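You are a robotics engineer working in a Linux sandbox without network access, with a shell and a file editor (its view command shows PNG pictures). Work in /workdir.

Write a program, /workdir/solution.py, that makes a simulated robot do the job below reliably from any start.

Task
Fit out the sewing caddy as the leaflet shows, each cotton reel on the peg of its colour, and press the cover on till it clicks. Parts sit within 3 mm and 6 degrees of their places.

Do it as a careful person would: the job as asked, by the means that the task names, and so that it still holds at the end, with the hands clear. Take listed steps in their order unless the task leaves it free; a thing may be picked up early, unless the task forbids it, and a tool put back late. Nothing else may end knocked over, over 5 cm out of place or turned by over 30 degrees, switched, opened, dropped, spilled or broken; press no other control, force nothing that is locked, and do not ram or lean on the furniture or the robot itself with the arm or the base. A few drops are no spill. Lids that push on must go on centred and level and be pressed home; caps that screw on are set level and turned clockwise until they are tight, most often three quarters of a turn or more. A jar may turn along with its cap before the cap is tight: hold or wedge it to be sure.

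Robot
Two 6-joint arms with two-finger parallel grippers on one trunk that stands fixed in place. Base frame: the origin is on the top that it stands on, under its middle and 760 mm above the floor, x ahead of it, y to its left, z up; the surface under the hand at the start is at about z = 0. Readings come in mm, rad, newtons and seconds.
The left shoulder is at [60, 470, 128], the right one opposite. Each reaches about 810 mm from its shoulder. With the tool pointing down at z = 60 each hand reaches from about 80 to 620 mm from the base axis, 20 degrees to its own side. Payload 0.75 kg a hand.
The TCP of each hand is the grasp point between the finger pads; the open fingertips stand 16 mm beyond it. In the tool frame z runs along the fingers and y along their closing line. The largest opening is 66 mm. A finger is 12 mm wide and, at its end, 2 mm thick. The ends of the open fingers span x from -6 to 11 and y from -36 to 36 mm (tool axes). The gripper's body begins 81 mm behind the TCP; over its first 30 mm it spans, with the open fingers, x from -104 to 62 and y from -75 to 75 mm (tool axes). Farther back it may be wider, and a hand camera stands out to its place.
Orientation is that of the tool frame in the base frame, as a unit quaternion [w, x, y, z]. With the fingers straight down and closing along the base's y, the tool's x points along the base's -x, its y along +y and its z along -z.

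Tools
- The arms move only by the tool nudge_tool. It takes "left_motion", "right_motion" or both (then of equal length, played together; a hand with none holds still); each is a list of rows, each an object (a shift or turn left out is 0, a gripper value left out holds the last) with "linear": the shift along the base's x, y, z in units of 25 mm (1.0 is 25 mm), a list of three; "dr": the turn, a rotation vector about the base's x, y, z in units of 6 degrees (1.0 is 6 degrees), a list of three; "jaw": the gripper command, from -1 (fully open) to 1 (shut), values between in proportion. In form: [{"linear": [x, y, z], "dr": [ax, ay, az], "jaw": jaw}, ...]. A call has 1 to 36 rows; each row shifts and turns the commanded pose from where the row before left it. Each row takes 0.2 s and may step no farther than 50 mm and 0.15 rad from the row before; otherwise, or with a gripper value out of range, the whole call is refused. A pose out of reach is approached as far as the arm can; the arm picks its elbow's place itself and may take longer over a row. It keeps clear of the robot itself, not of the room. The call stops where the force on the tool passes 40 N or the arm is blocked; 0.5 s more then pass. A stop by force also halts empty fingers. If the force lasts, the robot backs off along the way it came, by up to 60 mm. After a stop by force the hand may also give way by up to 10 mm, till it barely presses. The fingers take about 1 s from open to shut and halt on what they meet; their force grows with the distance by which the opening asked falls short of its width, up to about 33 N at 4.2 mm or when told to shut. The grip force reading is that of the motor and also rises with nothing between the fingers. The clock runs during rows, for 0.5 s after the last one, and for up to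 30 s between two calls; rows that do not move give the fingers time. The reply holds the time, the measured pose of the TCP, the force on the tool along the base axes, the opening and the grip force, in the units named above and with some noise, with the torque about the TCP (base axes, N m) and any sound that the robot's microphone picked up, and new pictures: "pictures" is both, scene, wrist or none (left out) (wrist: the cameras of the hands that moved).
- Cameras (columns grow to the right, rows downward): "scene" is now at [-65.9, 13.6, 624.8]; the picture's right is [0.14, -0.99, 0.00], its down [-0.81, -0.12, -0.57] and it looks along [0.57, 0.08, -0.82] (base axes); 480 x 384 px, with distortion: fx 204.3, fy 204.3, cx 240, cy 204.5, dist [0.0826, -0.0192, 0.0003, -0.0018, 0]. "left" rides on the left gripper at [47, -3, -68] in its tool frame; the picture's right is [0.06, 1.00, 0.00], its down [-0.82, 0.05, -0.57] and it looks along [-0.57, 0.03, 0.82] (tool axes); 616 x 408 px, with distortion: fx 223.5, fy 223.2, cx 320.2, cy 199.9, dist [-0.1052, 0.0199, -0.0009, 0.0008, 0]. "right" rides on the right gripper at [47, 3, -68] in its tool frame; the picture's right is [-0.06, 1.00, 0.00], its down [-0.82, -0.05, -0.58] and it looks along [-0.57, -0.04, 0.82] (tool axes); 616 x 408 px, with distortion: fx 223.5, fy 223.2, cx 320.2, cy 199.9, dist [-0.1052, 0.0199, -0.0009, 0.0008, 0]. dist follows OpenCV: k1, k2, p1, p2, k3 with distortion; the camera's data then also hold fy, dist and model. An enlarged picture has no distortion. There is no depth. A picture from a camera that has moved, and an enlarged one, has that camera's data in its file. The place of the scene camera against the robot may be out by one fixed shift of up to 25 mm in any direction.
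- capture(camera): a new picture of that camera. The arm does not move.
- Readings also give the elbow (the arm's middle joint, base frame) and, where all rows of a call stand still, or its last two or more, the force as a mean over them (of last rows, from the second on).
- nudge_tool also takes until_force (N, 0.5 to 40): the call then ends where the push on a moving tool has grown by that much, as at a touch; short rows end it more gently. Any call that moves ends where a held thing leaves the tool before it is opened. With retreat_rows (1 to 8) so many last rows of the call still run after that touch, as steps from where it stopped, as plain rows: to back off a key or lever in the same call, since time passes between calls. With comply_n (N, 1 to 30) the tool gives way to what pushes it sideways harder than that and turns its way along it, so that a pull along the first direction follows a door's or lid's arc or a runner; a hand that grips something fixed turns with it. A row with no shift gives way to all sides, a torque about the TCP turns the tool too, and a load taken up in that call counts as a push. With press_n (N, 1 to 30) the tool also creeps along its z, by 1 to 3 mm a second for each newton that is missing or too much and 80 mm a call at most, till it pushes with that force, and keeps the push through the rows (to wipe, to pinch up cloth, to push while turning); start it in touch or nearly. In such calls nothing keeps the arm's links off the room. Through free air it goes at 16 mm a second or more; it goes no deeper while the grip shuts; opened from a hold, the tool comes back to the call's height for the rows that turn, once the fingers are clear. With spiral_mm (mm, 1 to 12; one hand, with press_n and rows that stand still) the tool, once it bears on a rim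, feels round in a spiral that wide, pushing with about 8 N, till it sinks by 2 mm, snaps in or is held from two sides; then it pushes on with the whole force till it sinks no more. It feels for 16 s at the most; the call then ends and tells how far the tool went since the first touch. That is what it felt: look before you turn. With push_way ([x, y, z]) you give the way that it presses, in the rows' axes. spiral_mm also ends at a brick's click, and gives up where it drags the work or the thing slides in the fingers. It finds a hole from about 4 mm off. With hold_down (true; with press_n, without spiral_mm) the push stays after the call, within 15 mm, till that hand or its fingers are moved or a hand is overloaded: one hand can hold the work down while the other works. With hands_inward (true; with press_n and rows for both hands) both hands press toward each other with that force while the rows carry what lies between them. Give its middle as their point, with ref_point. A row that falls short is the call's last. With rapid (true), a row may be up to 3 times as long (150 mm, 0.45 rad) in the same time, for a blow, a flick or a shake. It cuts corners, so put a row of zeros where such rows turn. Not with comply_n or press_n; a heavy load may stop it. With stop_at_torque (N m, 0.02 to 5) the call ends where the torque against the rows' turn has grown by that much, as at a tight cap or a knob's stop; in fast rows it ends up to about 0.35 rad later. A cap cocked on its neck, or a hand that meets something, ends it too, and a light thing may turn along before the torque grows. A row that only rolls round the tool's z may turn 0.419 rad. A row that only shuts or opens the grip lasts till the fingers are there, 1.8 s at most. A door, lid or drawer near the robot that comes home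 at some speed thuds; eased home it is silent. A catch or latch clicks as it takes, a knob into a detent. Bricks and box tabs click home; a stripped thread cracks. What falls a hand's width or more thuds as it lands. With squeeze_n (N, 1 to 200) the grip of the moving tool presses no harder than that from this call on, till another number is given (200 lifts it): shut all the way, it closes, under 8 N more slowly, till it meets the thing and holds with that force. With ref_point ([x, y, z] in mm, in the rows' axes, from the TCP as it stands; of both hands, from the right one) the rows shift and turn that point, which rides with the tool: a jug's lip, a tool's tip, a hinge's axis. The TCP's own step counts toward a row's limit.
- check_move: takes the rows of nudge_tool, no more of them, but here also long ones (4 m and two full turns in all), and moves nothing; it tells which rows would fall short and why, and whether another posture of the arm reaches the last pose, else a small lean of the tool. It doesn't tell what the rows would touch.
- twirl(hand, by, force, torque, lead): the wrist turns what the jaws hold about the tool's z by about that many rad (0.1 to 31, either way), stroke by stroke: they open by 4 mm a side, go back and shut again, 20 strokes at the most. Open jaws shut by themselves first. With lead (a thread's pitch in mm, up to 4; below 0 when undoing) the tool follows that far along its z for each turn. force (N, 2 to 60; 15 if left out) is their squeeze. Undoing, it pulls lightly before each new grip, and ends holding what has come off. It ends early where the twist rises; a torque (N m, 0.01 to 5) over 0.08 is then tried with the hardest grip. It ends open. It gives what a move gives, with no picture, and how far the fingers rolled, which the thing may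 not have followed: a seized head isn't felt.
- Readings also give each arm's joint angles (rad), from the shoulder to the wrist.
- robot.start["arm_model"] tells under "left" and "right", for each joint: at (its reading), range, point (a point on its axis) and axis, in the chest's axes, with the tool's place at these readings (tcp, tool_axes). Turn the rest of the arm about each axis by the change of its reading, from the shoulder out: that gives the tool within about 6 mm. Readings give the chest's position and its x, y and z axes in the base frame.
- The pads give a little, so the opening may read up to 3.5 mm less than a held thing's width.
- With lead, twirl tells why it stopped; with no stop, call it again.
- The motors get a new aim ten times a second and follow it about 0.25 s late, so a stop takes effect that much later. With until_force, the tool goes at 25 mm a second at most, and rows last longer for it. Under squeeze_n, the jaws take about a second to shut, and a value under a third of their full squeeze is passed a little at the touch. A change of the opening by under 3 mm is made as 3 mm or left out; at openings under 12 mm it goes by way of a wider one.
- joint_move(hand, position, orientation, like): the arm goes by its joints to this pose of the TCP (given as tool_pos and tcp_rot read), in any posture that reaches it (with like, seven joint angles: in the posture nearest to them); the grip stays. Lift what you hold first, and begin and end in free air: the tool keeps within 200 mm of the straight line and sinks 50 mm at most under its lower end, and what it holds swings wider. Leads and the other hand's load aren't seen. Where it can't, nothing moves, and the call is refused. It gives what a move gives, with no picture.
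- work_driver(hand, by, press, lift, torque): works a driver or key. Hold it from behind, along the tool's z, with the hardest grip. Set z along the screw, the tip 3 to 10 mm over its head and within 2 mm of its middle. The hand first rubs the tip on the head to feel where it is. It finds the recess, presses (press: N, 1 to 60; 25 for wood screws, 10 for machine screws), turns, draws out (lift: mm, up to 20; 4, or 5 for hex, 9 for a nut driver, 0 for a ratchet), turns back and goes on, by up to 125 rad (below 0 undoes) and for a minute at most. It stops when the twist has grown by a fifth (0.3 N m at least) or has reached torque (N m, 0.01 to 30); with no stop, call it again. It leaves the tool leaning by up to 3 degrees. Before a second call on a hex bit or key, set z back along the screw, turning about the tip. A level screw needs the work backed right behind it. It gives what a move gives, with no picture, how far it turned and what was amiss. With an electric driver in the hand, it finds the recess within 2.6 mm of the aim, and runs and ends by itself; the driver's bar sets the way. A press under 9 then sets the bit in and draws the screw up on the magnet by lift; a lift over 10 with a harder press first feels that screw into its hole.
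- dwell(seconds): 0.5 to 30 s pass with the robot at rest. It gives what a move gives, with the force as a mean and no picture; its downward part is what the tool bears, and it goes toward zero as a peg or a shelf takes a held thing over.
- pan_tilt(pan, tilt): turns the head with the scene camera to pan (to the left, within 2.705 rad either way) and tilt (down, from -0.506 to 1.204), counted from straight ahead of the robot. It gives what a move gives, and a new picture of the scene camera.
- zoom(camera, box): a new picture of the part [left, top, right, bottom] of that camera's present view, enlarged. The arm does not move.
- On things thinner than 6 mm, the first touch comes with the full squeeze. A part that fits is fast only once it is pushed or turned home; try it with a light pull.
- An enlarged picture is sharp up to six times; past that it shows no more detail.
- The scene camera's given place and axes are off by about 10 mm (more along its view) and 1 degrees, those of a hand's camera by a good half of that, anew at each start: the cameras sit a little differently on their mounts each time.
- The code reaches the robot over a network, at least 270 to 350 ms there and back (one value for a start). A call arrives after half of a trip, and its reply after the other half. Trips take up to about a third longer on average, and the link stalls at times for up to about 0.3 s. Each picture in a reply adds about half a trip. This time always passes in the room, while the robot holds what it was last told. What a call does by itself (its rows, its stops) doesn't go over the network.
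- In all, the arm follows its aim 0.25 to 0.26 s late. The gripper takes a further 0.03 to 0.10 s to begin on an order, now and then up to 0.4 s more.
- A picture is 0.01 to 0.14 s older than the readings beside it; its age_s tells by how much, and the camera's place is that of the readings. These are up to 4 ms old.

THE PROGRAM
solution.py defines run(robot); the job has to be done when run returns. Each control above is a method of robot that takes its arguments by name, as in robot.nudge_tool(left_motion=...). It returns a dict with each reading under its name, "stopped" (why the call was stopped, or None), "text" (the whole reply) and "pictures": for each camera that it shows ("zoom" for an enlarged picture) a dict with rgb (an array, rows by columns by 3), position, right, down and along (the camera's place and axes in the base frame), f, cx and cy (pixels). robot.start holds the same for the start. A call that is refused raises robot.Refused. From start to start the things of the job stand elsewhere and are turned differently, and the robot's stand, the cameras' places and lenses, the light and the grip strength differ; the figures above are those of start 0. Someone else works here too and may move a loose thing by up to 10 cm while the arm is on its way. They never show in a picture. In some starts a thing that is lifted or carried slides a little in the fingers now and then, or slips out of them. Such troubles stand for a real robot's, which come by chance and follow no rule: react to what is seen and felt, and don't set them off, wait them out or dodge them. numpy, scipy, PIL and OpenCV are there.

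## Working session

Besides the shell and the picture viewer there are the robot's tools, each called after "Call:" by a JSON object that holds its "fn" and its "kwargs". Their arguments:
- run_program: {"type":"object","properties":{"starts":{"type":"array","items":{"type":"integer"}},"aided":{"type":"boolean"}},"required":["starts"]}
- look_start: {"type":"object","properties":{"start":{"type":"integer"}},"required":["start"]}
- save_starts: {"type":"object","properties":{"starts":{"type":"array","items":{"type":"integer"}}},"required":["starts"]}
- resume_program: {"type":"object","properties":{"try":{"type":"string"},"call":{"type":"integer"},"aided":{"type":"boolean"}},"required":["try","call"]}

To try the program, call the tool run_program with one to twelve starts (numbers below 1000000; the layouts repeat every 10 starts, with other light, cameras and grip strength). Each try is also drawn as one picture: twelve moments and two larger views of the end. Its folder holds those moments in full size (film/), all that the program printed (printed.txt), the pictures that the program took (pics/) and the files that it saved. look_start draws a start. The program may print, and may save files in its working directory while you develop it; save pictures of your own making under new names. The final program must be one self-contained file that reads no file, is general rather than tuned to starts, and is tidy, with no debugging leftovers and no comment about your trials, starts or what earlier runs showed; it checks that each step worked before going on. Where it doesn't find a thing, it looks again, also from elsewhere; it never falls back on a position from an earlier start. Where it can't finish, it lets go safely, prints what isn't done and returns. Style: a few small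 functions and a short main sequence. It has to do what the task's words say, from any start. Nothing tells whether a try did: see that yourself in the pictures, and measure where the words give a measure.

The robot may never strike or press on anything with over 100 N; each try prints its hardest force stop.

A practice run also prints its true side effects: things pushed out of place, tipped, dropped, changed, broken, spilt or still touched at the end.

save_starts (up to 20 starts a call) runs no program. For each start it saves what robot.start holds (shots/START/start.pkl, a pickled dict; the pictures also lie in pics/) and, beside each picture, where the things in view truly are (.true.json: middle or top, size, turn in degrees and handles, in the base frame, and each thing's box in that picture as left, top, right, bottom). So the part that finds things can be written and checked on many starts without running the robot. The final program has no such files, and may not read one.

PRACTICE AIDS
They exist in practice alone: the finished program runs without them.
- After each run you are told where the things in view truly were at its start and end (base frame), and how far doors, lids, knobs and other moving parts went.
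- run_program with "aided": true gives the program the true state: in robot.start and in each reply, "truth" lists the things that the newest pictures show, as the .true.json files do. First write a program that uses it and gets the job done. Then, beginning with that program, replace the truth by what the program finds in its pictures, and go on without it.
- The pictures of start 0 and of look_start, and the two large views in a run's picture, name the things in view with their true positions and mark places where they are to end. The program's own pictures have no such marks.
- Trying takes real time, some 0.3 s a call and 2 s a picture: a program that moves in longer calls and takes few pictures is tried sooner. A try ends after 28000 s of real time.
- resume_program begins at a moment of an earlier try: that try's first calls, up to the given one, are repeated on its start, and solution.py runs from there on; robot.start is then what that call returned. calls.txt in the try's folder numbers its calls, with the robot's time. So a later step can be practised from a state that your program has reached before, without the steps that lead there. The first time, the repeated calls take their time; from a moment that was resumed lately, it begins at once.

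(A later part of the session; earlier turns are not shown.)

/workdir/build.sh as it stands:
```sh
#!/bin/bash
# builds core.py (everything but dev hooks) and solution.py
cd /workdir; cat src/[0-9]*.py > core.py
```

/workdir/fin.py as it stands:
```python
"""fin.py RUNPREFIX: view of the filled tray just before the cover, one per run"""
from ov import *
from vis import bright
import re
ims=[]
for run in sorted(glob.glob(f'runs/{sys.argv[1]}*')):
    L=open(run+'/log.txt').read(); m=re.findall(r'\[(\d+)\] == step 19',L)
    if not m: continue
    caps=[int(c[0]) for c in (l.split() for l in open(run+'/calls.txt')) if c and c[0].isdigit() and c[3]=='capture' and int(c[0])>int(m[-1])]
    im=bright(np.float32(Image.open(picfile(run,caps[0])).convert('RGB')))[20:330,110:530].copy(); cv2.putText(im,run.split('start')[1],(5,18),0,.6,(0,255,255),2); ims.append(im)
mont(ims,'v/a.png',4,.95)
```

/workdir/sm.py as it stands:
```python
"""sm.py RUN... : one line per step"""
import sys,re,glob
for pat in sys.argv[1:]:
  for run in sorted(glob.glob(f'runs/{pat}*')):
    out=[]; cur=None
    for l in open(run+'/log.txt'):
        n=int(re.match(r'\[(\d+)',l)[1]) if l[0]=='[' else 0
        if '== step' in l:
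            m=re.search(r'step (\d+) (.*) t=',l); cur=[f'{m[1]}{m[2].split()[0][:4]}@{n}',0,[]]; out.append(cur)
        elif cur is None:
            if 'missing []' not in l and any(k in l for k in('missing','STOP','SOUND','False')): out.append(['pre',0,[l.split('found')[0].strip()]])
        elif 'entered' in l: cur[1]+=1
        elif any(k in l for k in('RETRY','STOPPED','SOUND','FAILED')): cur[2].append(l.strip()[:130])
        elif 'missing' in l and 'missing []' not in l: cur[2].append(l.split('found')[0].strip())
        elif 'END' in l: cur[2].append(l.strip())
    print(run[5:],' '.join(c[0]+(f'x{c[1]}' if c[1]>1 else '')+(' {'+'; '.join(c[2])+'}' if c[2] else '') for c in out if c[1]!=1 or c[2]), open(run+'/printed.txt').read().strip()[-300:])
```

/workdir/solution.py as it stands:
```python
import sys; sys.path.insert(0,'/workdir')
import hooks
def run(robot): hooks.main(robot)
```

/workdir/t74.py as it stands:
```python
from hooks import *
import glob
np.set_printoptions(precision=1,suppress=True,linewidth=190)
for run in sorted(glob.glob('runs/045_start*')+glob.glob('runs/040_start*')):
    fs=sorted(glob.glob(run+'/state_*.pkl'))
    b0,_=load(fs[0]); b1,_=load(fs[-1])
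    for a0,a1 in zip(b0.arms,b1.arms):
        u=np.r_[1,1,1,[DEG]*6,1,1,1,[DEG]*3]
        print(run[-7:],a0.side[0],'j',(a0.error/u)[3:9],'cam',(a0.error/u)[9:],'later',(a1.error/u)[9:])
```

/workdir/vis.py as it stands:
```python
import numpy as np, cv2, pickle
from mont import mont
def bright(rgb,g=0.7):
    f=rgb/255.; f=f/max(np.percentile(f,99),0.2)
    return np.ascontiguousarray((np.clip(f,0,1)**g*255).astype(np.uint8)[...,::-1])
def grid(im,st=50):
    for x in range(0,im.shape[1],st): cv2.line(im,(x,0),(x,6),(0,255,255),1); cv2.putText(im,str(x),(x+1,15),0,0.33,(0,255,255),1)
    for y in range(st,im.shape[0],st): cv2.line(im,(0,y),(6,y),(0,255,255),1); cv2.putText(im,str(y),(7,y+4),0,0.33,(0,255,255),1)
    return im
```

```bash
cd /workdir; python sm.py 048; export OMP_NUM_THREADS=1 OPENBLAS_NUM_THREADS=1; python fin.py 048
```

```text
048_start112 19cove@614 {[646] SOUND 'snap'; [653] END t=1109} 
048_start113 11pin@409x3 19cove@629 {[659] SOUND 'snap'; [666] END t=1136} 
048_start114 19cove@628 {[657] SOUND 'snap'; [664] END t=1116} 
048_start115 19cove@606 {[638] SOUND 'snap'; [645] END t=1107} 
048_start116 19cove@617 {[632] STOPPED nudge_tool stopped in row 5 (right hand): the held thing left the tool; the commanded pose is now the measured one; [632] RETRY the arm was stopped on its way; [632] RETRY the cover is not in the fingers} 19cove@661 {[686] SOUND 'snap'; [693] END t=1154} 
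048_start117 6purp@249x2 19cove@645 {[676] SOUND 'snap'; [683] END t=1125} 
048_start118 19cove@596 {[630] SOUND 'snap'; [637] END t=1040} 
048_start119 19cove@603 {[636] SOUND 'snap'; [643] END t=1032} 
048_start120 19cove@592 {[624] SOUND 'snap'; [631] END t=1068} 
048_start121 19cove@603 {[634] SOUND 'snap'; [641] END t=1097} 
048_start122 1red@83 {[89] RETRY the red reel is not where it was} 19cove@635 {[670] SOUND 'snap'; [677] END t=1090} 
048_start123 12tape@429x2 13chal@460x2 19cove@629 {[656] SOUND 'snap'; [663] END t=1122} 
```

View /workdir/v/a.png

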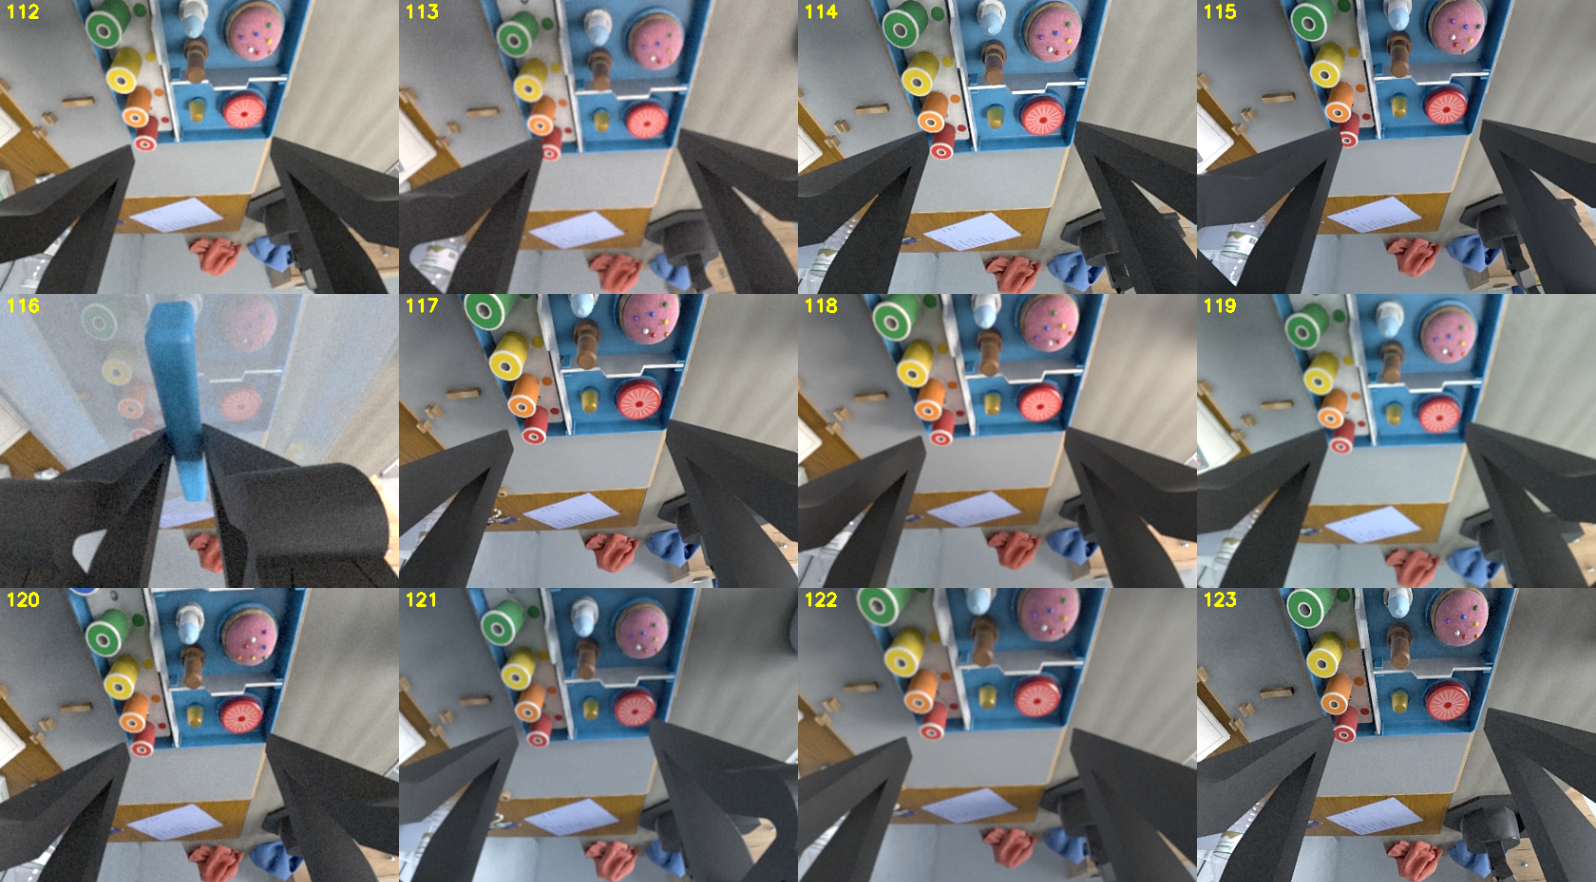

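```bash
cd /workdir; export OMP_NUM_THREADS=1 OPENBLAS_NUM_THREADS=1; sed -i "s#sorted(glob.glob('runs/045_start\*')+glob.glob('runs/040_start\*'))#sorted(glob.glob('runs/'+sys.argv[1]+'_start*'))#" t74.py; python t74.py 048; awk '/== step 19/,0' runs/048_start116/log.txt | cut -c1-190; grep -c "calib False" runs/048*/log.txt runs/045*/log.txt | tr '\n' ' '
```

```text
tart112 l j [-0.4 -0.4 -0.3  1.7  0.9  0.3] cam [-1.2 -2.1  4.8  1.  -0.2  0.3] later [-1.4 -1.8  5.   1.  -0.2  0.3]
tart112 r j [ 0.6  0.2  0.2 -1.6  0.3  4.7] cam [ 6.5 -0.4 -3.6  0.1 -0.3 -0.1] later [ 6.6 -0.3 -3.6  0.1 -0.3 -0.1]
tart113 l j [-0.7 -0.  -0.1  0.  -1.8 -0.8] cam [-10.8  -0.6  -5.3   0.9  -0.6   0.3] later [-11.1  -0.8  -5.1   0.7  -0.5   0.3]
tart113 r j [ 0.9  0.4 -0.4 -3.5  1.4 -0.6] cam [ 4.2 -6.6 -7.6 -0.4 -0.3 -0.1] later [ 4.3 -6.3 -7.6 -0.2 -0.3 -0.1]
tart114 l j [-0.1 -0.1  0.3 -1.8  0.4 -1.2] cam [  9.7  -0.1 -15.5  -0.    0.5  -0.4] later [  9.8  -0.5 -15.4  -0.2   0.5  -0.5]
tart114 r j [-0.7  0.1 -0.2  3.3  1.1 -1.9] cam [-2.2 -2.4 -1.5 -0.5 -0.1  0.1] later [-2.2 -2.5 -1.4 -0.5 -0.1  0. ]
tart115 l j [ 0.6  0.2 -0.5 -2.7  1.6  0.1] cam [ 1.3 -0.8 -4.1  0.4 -0.1  0.2] later [ 1.1 -0.9 -3.9  0.3 -0.   0.2]
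tart115 r j [ 1.  -0.  -0.2 -2.5  0.3  1.5] cam [-1.2 -5.9 -7.9  0.4  0.2  0. ] later [-1.3 -6.1 -7.8  0.3  0.2 -0. ]
tart116 l j [ 0.1  0.3 -0.1 -3.5  1.5 -0.6] cam [ 0.7  2.   3.7 -0.4 -0.6 -0.6] later [ 0.5  1.5  4.  -0.6 -0.6 -0.7]
tart116 r j [-0.9  0.3 -0.2  3.2  0.2 -1.2] cam [ 1.2  6.  -6.5  0.1  0.5  0. ] later [ 1.2  6.1 -6.5  0.1  0.4  0. ]
tart117 l j [-0.5 -0.2  0.1  1.   0.6 -0.2] cam [-2.1  0.2  2.5  0.1  0.3 -0.2] later [-2.1  0.3  2.7  0.2  0.3 -0.2]
tart117 r j [ 2.1 -0.3  0.  -5.  -0.9 -2.3] cam [-3.4  3.5  4.4 -0.4  0.1 -0. ] later [-3.5  3.4  4.5 -0.4  0.2 -0. ]
tart118 l j [-0.4  0.2 -0.2 -0.1  0.8 -2.7] cam [-10.2   6.6   6.   -0.6   0.7   0.1] later [-10.2   6.3   6.   -0.7   0.8   0. ]
tart118 r j [ 0.8 -0.1 -0.1 -1.1  0.6 -0.5] cam [ 3.4  2.7 -2.7  0.3 -0.3  0.5] later [ 3.4  2.8 -2.6  0.3 -0.3  0.5]
tart119 l j [-1.  -0.4  0.3  3.7 -0.6 -5.3] cam [-0.3  6.7  0.3  0.9 -0.5  0.3] later [-0.5  6.3  0.4  0.7 -0.4  0.2]
tart119 r j [-0.6  0.6  0.3  3.9  1.1 -2.8] cam [ 2.3  0.7 -5.4  0.3 -0.  -0.5] later [ 2.5  0.6 -5.3  0.3 -0.2 -0.5]
tart120 l j [ 0.  -0.2  0.2 -1.8  0.4  0.1] cam [ 4.9 -4.4 -4.3 -0.9 -0.  -0.5] later [ 4.9 -4.1 -4.  -0.9 -0.1 -0.4]
tart120 r j [-1.2  0.4 -0.3  4.7 -0.7  3. ] cam [ 9.5  0.6 -2.1 -0.6 -0.   0.2] later [ 9.4  0.4 -2.1 -0.7  0.   0.2]
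tart121 l j [-0.6  0.2 -0.2 -1.1 -1.7  0.1] cam [5.9 3.1 2.5 0.4 0.1 0.5] later [5.7 2.6 2.6 0.3 0.2 0.3]
tart121 r j [ 0.8  0.4 -0.6 -1.1  3.  -2.2] cam [ 4.3  7.8 -8.5 -0.1 -0.2 -0.2] later [ 4.2  7.6 -8.4 -0.2 -0.2 -0.3]
tart122 l j [-0.7 -0.2 -0.5  1.6  0.9 -0.1] cam [-8.2  3.1  3.4  0.4  0.4  0. ] later [-8.3  2.6  3.5  0.3  0.5 -0.1]
tart122 r j [ 1.2  0.3  0.1 -1.5  0.2  5.1] cam [-0.5  2.8 10.3  0.1  0.3 -0.3] later [-0.4  2.8 10.3  0.1  0.3 -0.3]
tart123 l j [-1.1 -0.1 -0.1 -0.2 -1.9 -1.2] cam [-2.4 -3.   0.5  0.1  0.2  0.4] later [-2.3 -3.2  0.5 -0.   0.1  0.3]
tart123 r j [ 1.1  0.3 -0.7 -3.2  1.5 -0.2] cam [-3.4 -4.5  1.1  0.8 -0.7 -0.2] later [-3.4 -4.6  1.2  0.7 -0.7 -0.2]
[617] == step 19 cover t=1034
[617]   plan r0.1 0/15>90/15 at [  68.4 -256.9   50.6] tilt 1
[622]   plan r0.1 0/15>90/15 at [  68.4 -256.9   50.6] tilt 1
[624]   refine cover [ 0.7 -0.9 -1.4 -0.4  0.7 -0.3] share 0.85 n 157 at [  68.3 -257.3   50.3] axis [ 0.3 -0.1] agree 0.92 sight<approach
[625]   plan r-0.3 -0/15>90/15 at [  68.3 -257.3   50.3] tilt 0
[627]   refine cover [-0.5  0.   0.3  0.   0.1 -0.1] share 0.76 n 132 at [  67.8 -257.3   50.6] axis [ 0.4 -0.1] agree 0.92 confirm<pick
[629]   settled in 1 [ 0.4 -0.2 -0.6] yaw -0.0 
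[630]   grip 0.0 -> 13.6 F20 moved [-0.4 -0.1 -0. ]
[632] STOPPED nudge_tool stopped in row 5 (right hand): the held thing left the tool; the commanded pose is now the measured one
[632] RETRY the arm was stopped on its way
[632] RETRY the cover is not in the fingers
[633]   grip 8.0 -> 8.0 F0 moved [1.2 1.1 0.3]
[661]   survey missing [] found []
[661] == step 19 cover t=1081
[661]   plan r0.3 14/20>90/20 at [  65.9 -215.7   64. ] tilt 9
[663]   refine cover [ 1.6  0.1 -1.8 -0.5  0.3 -0.1] share 0.76 n 143 at [  67.2 -215.4   62.5] axis [ 2.3 -8.1] agree 0.93 sight<approach
[664]   plan r-0.1 14/19>90/20 at [  67.2 -215.4   62.5] tilt 8
[666]   refine cover [-0.6 -0.3 -0.2 -0.1  0.  -0. ] share 0.66 n 117 at [  66.7 -215.7   62.4] axis [ 2.3 -8. ] agree 0.92 confirm<pick
[668]   settled in 1 [ 0.3 -1.   0.1] yaw 0.0 
[669]   grip 0.0 -> 13.6 F20 moved [0.  1.3 0.3]
[672]   calib False [0. 0. 0. 0. 0. 0.]
[674]   refine cover [ 0.  -0.3  0.   0.   0.1  0. ] share 0.71 n 403 at [ -0.4  -1.  125.6] axis [-0.2  0.3] agree 0.87 in_hand<look_at_seat
[676]   calib False [0. 0. 0. 0. 0. 0.]
[678]   refine cover [ 0.1  0.   0.4 -0.  -0.3  0. ] share 0.75 n 420 at [ 0.7  0.1 80.6] axis [-0.5  0. ] agree 0.93 in_hand<look_at_seat
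[680]   settled in 2 [0.2 0.3 0.2] yaw 0.1 
[681]   entered [-0.9 -0.1  2.9] F [ 0.2  0.2 -2.4]
[682]   lowered in 2 left 0.3
[683]   calib False [0. 0. 0. 0. 0. 0.]
[685]   refine cover [-0.4 -0.   0.   0.1  0.6 -0.2] share 0.71 n 407 at [ 0.1  0.3 64.5] axis [ 0.4 -0.3] agree 0.94 in_hand<look_at_seat
[686] SOUND 'snap'
[687]   pressed 26 [  0.2  -0.4 110.4]
[688]   grip 18.6 -> 18.6 F0 moved [0.2 0.7 0.3]
[693] END t=1154
runs/048_start112/log.txt:5 runs/048_start113/log.txt:9 runs/048_start114/log.txt:3 runs/048_start115/log.txt:3 runs/048_start116/log.txt:4 runs/048_start117/log.txt:6 runs/048_start118/log.txt:6 runs/048_start119/log.txt:4 runs/048_start120/log.txt:4 runs/048_start121/log.txt:4 runs/048_start122/log.txt:6 runs/048_start123/log.txt:5 runs/045_start100/log.txt:3 runs/045_start101/log.txt:3 runs/045_start102/log.txt:3 runs/045_start103/log.txt:4 runs/045_start104/log.txt:3 runs/045_start105/log.txt:6 runs/045_start106/log.txt:4 runs/045_start107/log.txt:4 runs/045_start108/log.txt:3 runs/045_start109/log.txt:3 runs/045_start110/log.txt:3 runs/045_start111/log.txt:4 
```

```bash
cd /workdir; for r in runs/04[058]*; do awk -v r=${r:5} '/== step/{s=$4$5} /calib False/{if (s!~/cover/) printf "%s:%s%s ", r,s,$1}' $r/log.txt; done; echo; awk '/== step 11/,/== step 12/' runs/048_start113/log.txt | cut -c1-170; awk '/== step 12/,/== step 14/' runs/048_start123/log.txt | cut -c1-170
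```

```text
040_start76:0reel[66] 040_start77:0reel[82] 040_start77:4green[204] 040_start80:0reel[72] 040_start83:2orange[135] 040_start85:0reel[78] 040_start85:0reel[85] 040_start85:14needle[484] 040_start85:15thimble[507] 040_start86:0reel[75] 040_start86:0reel[84] 040_start86:15thimble[493] 040_start86:17bobbin[554] 040_start87:0reel[84] 040_start87:4green[193] 040_start87:4green[196] 040_start87:4green[204] 045_start103:2orange[128] 045_start105:0reel[85] 045_start105:0reel[92] 045_start105:18bobbin[663] 045_start106:0reel[89] 045_start107:0reel[73] 045_start107:4green[192] 045_start107:4green[195] 045_start107:7short[279] 045_start111:14needle[483] 048_start112:0reel[72] 048_start112:16bobbin[552] 048_start113:0reel[81] 048_start113:0reel[89] 048_start113:1red[118] 048_start113:2orange[137] 048_start113:2orange[140] 048_start113:15thimble[546] 048_start116:0reel[70] 048_start117:0reel[88] 048_start117:4green[200] 048_start117:4green[203] 048_start118:0reel[67] 048_start118:0reel[71] 048_start118:0reel[78] 048_start119:0reel[94] 048_start120:0reel[82] 048_start121:14needle[493] 048_start122:0reel[67] 048_start122:0reel[71] 048_start122:0reel[78] 048_start123:0reel[78] 048_start123:2orange[134] 
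[409] == step 11 pin cushion t=708
[409]   plan l-0.3 -45/15>-135/15 at [ 64.  237.6  24.7] tilt 0
[411]   refine pin cushion [-1.4  1.4  1.7 -0.6 -0.8  0. ] share 0.84 n 117 at [ 63.4 236.1  26.1] axis [-0.8  0.6] agree 0.80 sight<approach
[412]   plan l-0.3 -45/16>-135/15 at [ 63.4 236.1  26.1] tilt 1
[414]   refine pin cushion [-0.2  0.4 -0.  -0.6 -0.9  0. ] share 0.83 n 113 at [ 63.3 236.5  26.1] axis [-1.7  1.3] agree 0.82 confirm<pick
[415]   settled in 0 [-1.   0.4 -0.4] yaw 0.2 
[416]   grip 0.0 -> 44.2 F33 moved [-0.  -0.6  0.4]
[420]   refine pin cushion [-1.2 -1.3  0.  -1.2  0.5  0.1] share 0.74 n 209 at [-52.4  -0.2 100.7] axis [0.8 1.3] agree 0.77 in_hand<look_at_seat
[423]   refine pin cushion [ 0.   0.   0.1 -0.  -0.1  0.4] share 0.74 n 206 at [-49.    2.4  44.1] axis [-0.1 -0.1] agree 0.76 in_hand<look_at_seat
[427]   settled in 4 [-0.4  0.3 -0. ] yaw -0.1 
[428]   entered [-1.   1.3  5.4] F [-1.6  4.8  3.2]
[428]   lowered in 1 left 5.4
[432]   refine pin cushion [ 0.  -0.   0.  -0.1 -0.1  0.2] share 0.72 n 205 at [-49.8   2.9  42.9] axis [-0.1 -0.3] agree 0.75 in_hand<look_at_seat
[434]   settled in 2 [-0.3  0.   0.3] yaw 0.1 
[435]   entered [0.2 0.4 3.9] F [ 0.7 -1.5  1.8]
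[435]   lowered in 1 left 3.9
[439]   refine pin cushion [-0.  -0.  -0.1  0.2  0.1 -0.2] share 0.76 n 211 at [-49.9   2.3  46.5] axis [ 0.  -0.1] agree 0.76 in_hand<look_at_seat
[442]   settled in 3 [ 0.  -0.2  0.5] yaw 0.2 
[443]   entered [0.3 0.7 1.2] F [-1.5  4.   0.1]
[444]   lowered in 2 left 0.8
[446]   refine pin cushion [ 0.3  0.2  0.3 -0.8  1.1  0.2] share 0.76 n 177 at [-48.9  -0.6  35.9] axis [1.3 1.3] agree 0.73 in_hand<look_at_seat
[447]   grip 51.0 -> 51.2 F0 moved [ 0.8 -1.   0.2]
[449]   refine pin cushion [ 0.7 -0.7  1.4 -1.5  1.6 -0. ] share 0.77 n 99 at [-49.3  -0.7  36.2] axis [1.6 1.5] agree 0.75 confirm<fit_part
[449] == step 12 tape measure t=772
[429] == step 12 tape measure t=736
[429]   plan l0.0 -135/20>-135/20 at [-66.2 177.5  16.2] tilt 0
[431]   refine tape measure [-0.2 -0.3 -0.9 -1.2  0.9 -0. ] share 0.90 n 178 at [-66.7 177.3  19.1] axis [-0.4 -0.2] agree 0.91 sight<approach
[432]   plan l0.0 -135/20>-135/20 at [-66.7 177.3  19.1] tilt 0
[434]   refine tape measure [-0.3 -0.1 -0.1 -0.3  0.4 -0. ] share 0.93 n 182 at [-67.  177.2  19.1] axis [-0.1  0.1] agree 0.92 confirm<pick
[435]   settled in 0 [-0.3  0.6 -0.8] yaw -0.1 
[436]   grip 0.0 -> 44.6 F33 moved [ 0.7 -0.2  0.4]
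[440]   refine tape measure [ 0.6  0.6 -0.  -0.2  0.3 -0.2] share 0.83 n 313 at [-50.5 -84.6  94.6] axis [0.3 0.2] agree 0.93 in_hand<look_at_seat
[443]   refine tape measure [0.  0.1 0.1 0.  0.1 0.1] share 0.88 n 333 at [-48.7 -87.4  38.4] axis [-0.1  0.5] agree 0.89 in_hand<look_at_seat
[447]   settled in 4 [ 0.3  0.7 -1.9] yaw 0.0 
[448]   entered [-0.2  1.6  4.5] F [-0.9  1.   1.1]
[448]   lowered in 1 left 4.5
[452]   refine tape measure [-0. -0. -0.  0. -0. -0.] share 0.88 n 330 at [-50.1 -86.3  41.7] axis [0.  0.3] agree 0.89 in_hand<look_at_seat
[453]   settled in 1 [ 0.2 -0.   1.4] yaw -0.0 
[454]   entered [-0.1  1.1  0.7] F [0.4 0.3 0.5]
[455]   lowered in 2 left 0.4
[457]   refine tape measure [-0.   0.   0.   0.   0.   0.2] share 0.86 n 321 at [-50.1 -86.1  28.7] axis [-0.1  0.4] agree 0.84 in_hand<look_at_seat
[458]   grip 51.0 -> 51.5 F0 moved [ 0.2  1.7 -0.5]
[460]   refine tape measure [-0.3 -1.2  1.4 -0.3  0.2  0. ] share 0.89 n 182 at [-50.3 -86.2  28.9] axis [0.2 0.3] agree 0.87 confirm<fit_part
[460] == step 13 chalk pencil t=784
[460]   plan l-0.1 -135/15>-60/15 at [188.4 265.   37.7] tilt 0
[462]   refine chalk pencil [ 0.2 -0.1 -0.  -0.  -0.1 -0. ] share 0.83 n 81 at [187.8 264.3  39.6] axis [-0.1  0. ] agree 0.98 sight<approach
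[463]   plan l-0.1 -135/15>-60/15 at [187.8 264.3  39.6] tilt 0
[465]   refine chalk pencil [-0.5 -0.3 -0.4  0.2 -0.1  0. ] share 0.84 n 82 at [187.3 264.   39.2] axis [-0.3 -0.2] agree 0.99 confirm<pick
[467]   settled in 1 [0.9 0.6 0.5] yaw -0.1 
[468]   grip 0.0 -> 13.7 F32 moved [-0.2 -0.1  0.2]
[472]   refine chalk pencil [-0.2  0.1 -1.5  0.4  0.8  0.3] share 0.72 n 136 at [ -3.5 -16.1 112.8] axis [ 0.7 -0.7] agree 0.92 in_hand<look_at_seat
[475]   refine chalk pencil [ 0.  -0.  -0.   0.1 -0.1  0.1] share 0.74 n 139 at [ -0.4 -19.8  65.4] axis [-0.1  0.2] agree 0.88 in_hand<look_at_seat
[481]   settled in 6 [0.9 0.1 0.4] yaw 0.0 
[482]   entered [ 0.8 -0.9 16.7] F [-2.   6.2  2.5]
[482]   lowered in 1 left 16.7
[486]   refine chalk pencil [ 0.   0.1  0.1  0.3 -0.1 -0. ] share 0.77 n 145 at [  0.8 -18.7  63.5] axis [-0.3 -0.1] agree 0.88 in_hand<look_at_seat
[490]   settled in 4 [ 0.3 -0.3  0.2] yaw -0.0 
[491]   entered [-0.2  1.9  7.2] F [ 0.4 -2.7  0.3]
[493]   lowered in 3 left 1.0
[495]   refine chalk pencil [-0.2  0.4  0.   2.3  1.3  0.2] share 0.72 n 107 at [  0.  -17.9  42.4] axis [ 1.3 -1.8] agree 0.84 in_hand<look_at_seat
[496]   grip 20.0 -> 20.5 F0 moved [ 0.3  0.9 -0.1]
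[498]   refine chalk pencil [-0.5 -0.2  1.  -0.3 -0.2  0. ] share 0.78 n 62 at [ -0.5 -17.2  43. ] axis [-0.2  0.3] agree 0.99 confirm<fit_part
[498] == step 14 needle case t=844
```

```bash
cd /workdir; ./build.sh; cp core.py solution.py; cp core.py keep/final_b.py; awk 'length>100' solution.py; grep -nE "open\(|pickle|hooks|truth|import |print\(" solution.py; python - <<'E'
import ast,re
s=open('/workdir/solution.py').read(); t=ast.parse(s)
names=[n.name for n in ast.walk(t) if isinstance(n,(ast.FunctionDef,ast.ClassDef))]
names+=[x.id for n in t.body if isinstance(n,ast.Assign) for tg in n.targets for x in ast.walk(tg) if isinstance(x,ast.Name)]
print('unused:',[n for n in set(names) if len(re.findall(r'\b'+n+r'\b',s))<2 and not n.startswith('__')])
print('longest:',sorted(((n.end_lineno-n.lineno+1,n.name) for n in ast.walk(t) if isinstance(n,ast.FunctionDef)),reverse=True)[:6])
E
```

```text
9:import contextlib
10:import itertools
11:from collections import namedtuple
13:import cv2
14:import numpy as np
15:from scipy.spatial.transform import Rotation
1755:        print(f'Stopped: {trouble}. Not fitted:', ', '.join(step.kind.name for step in bench.todo))
unused: ['STEEL']
longest: [(29, '__init__'), (26, 'slide'), (24, 'long_parts'), (24, 'fit'), (24, 'calibrate'), (22, 'recognise')]
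```

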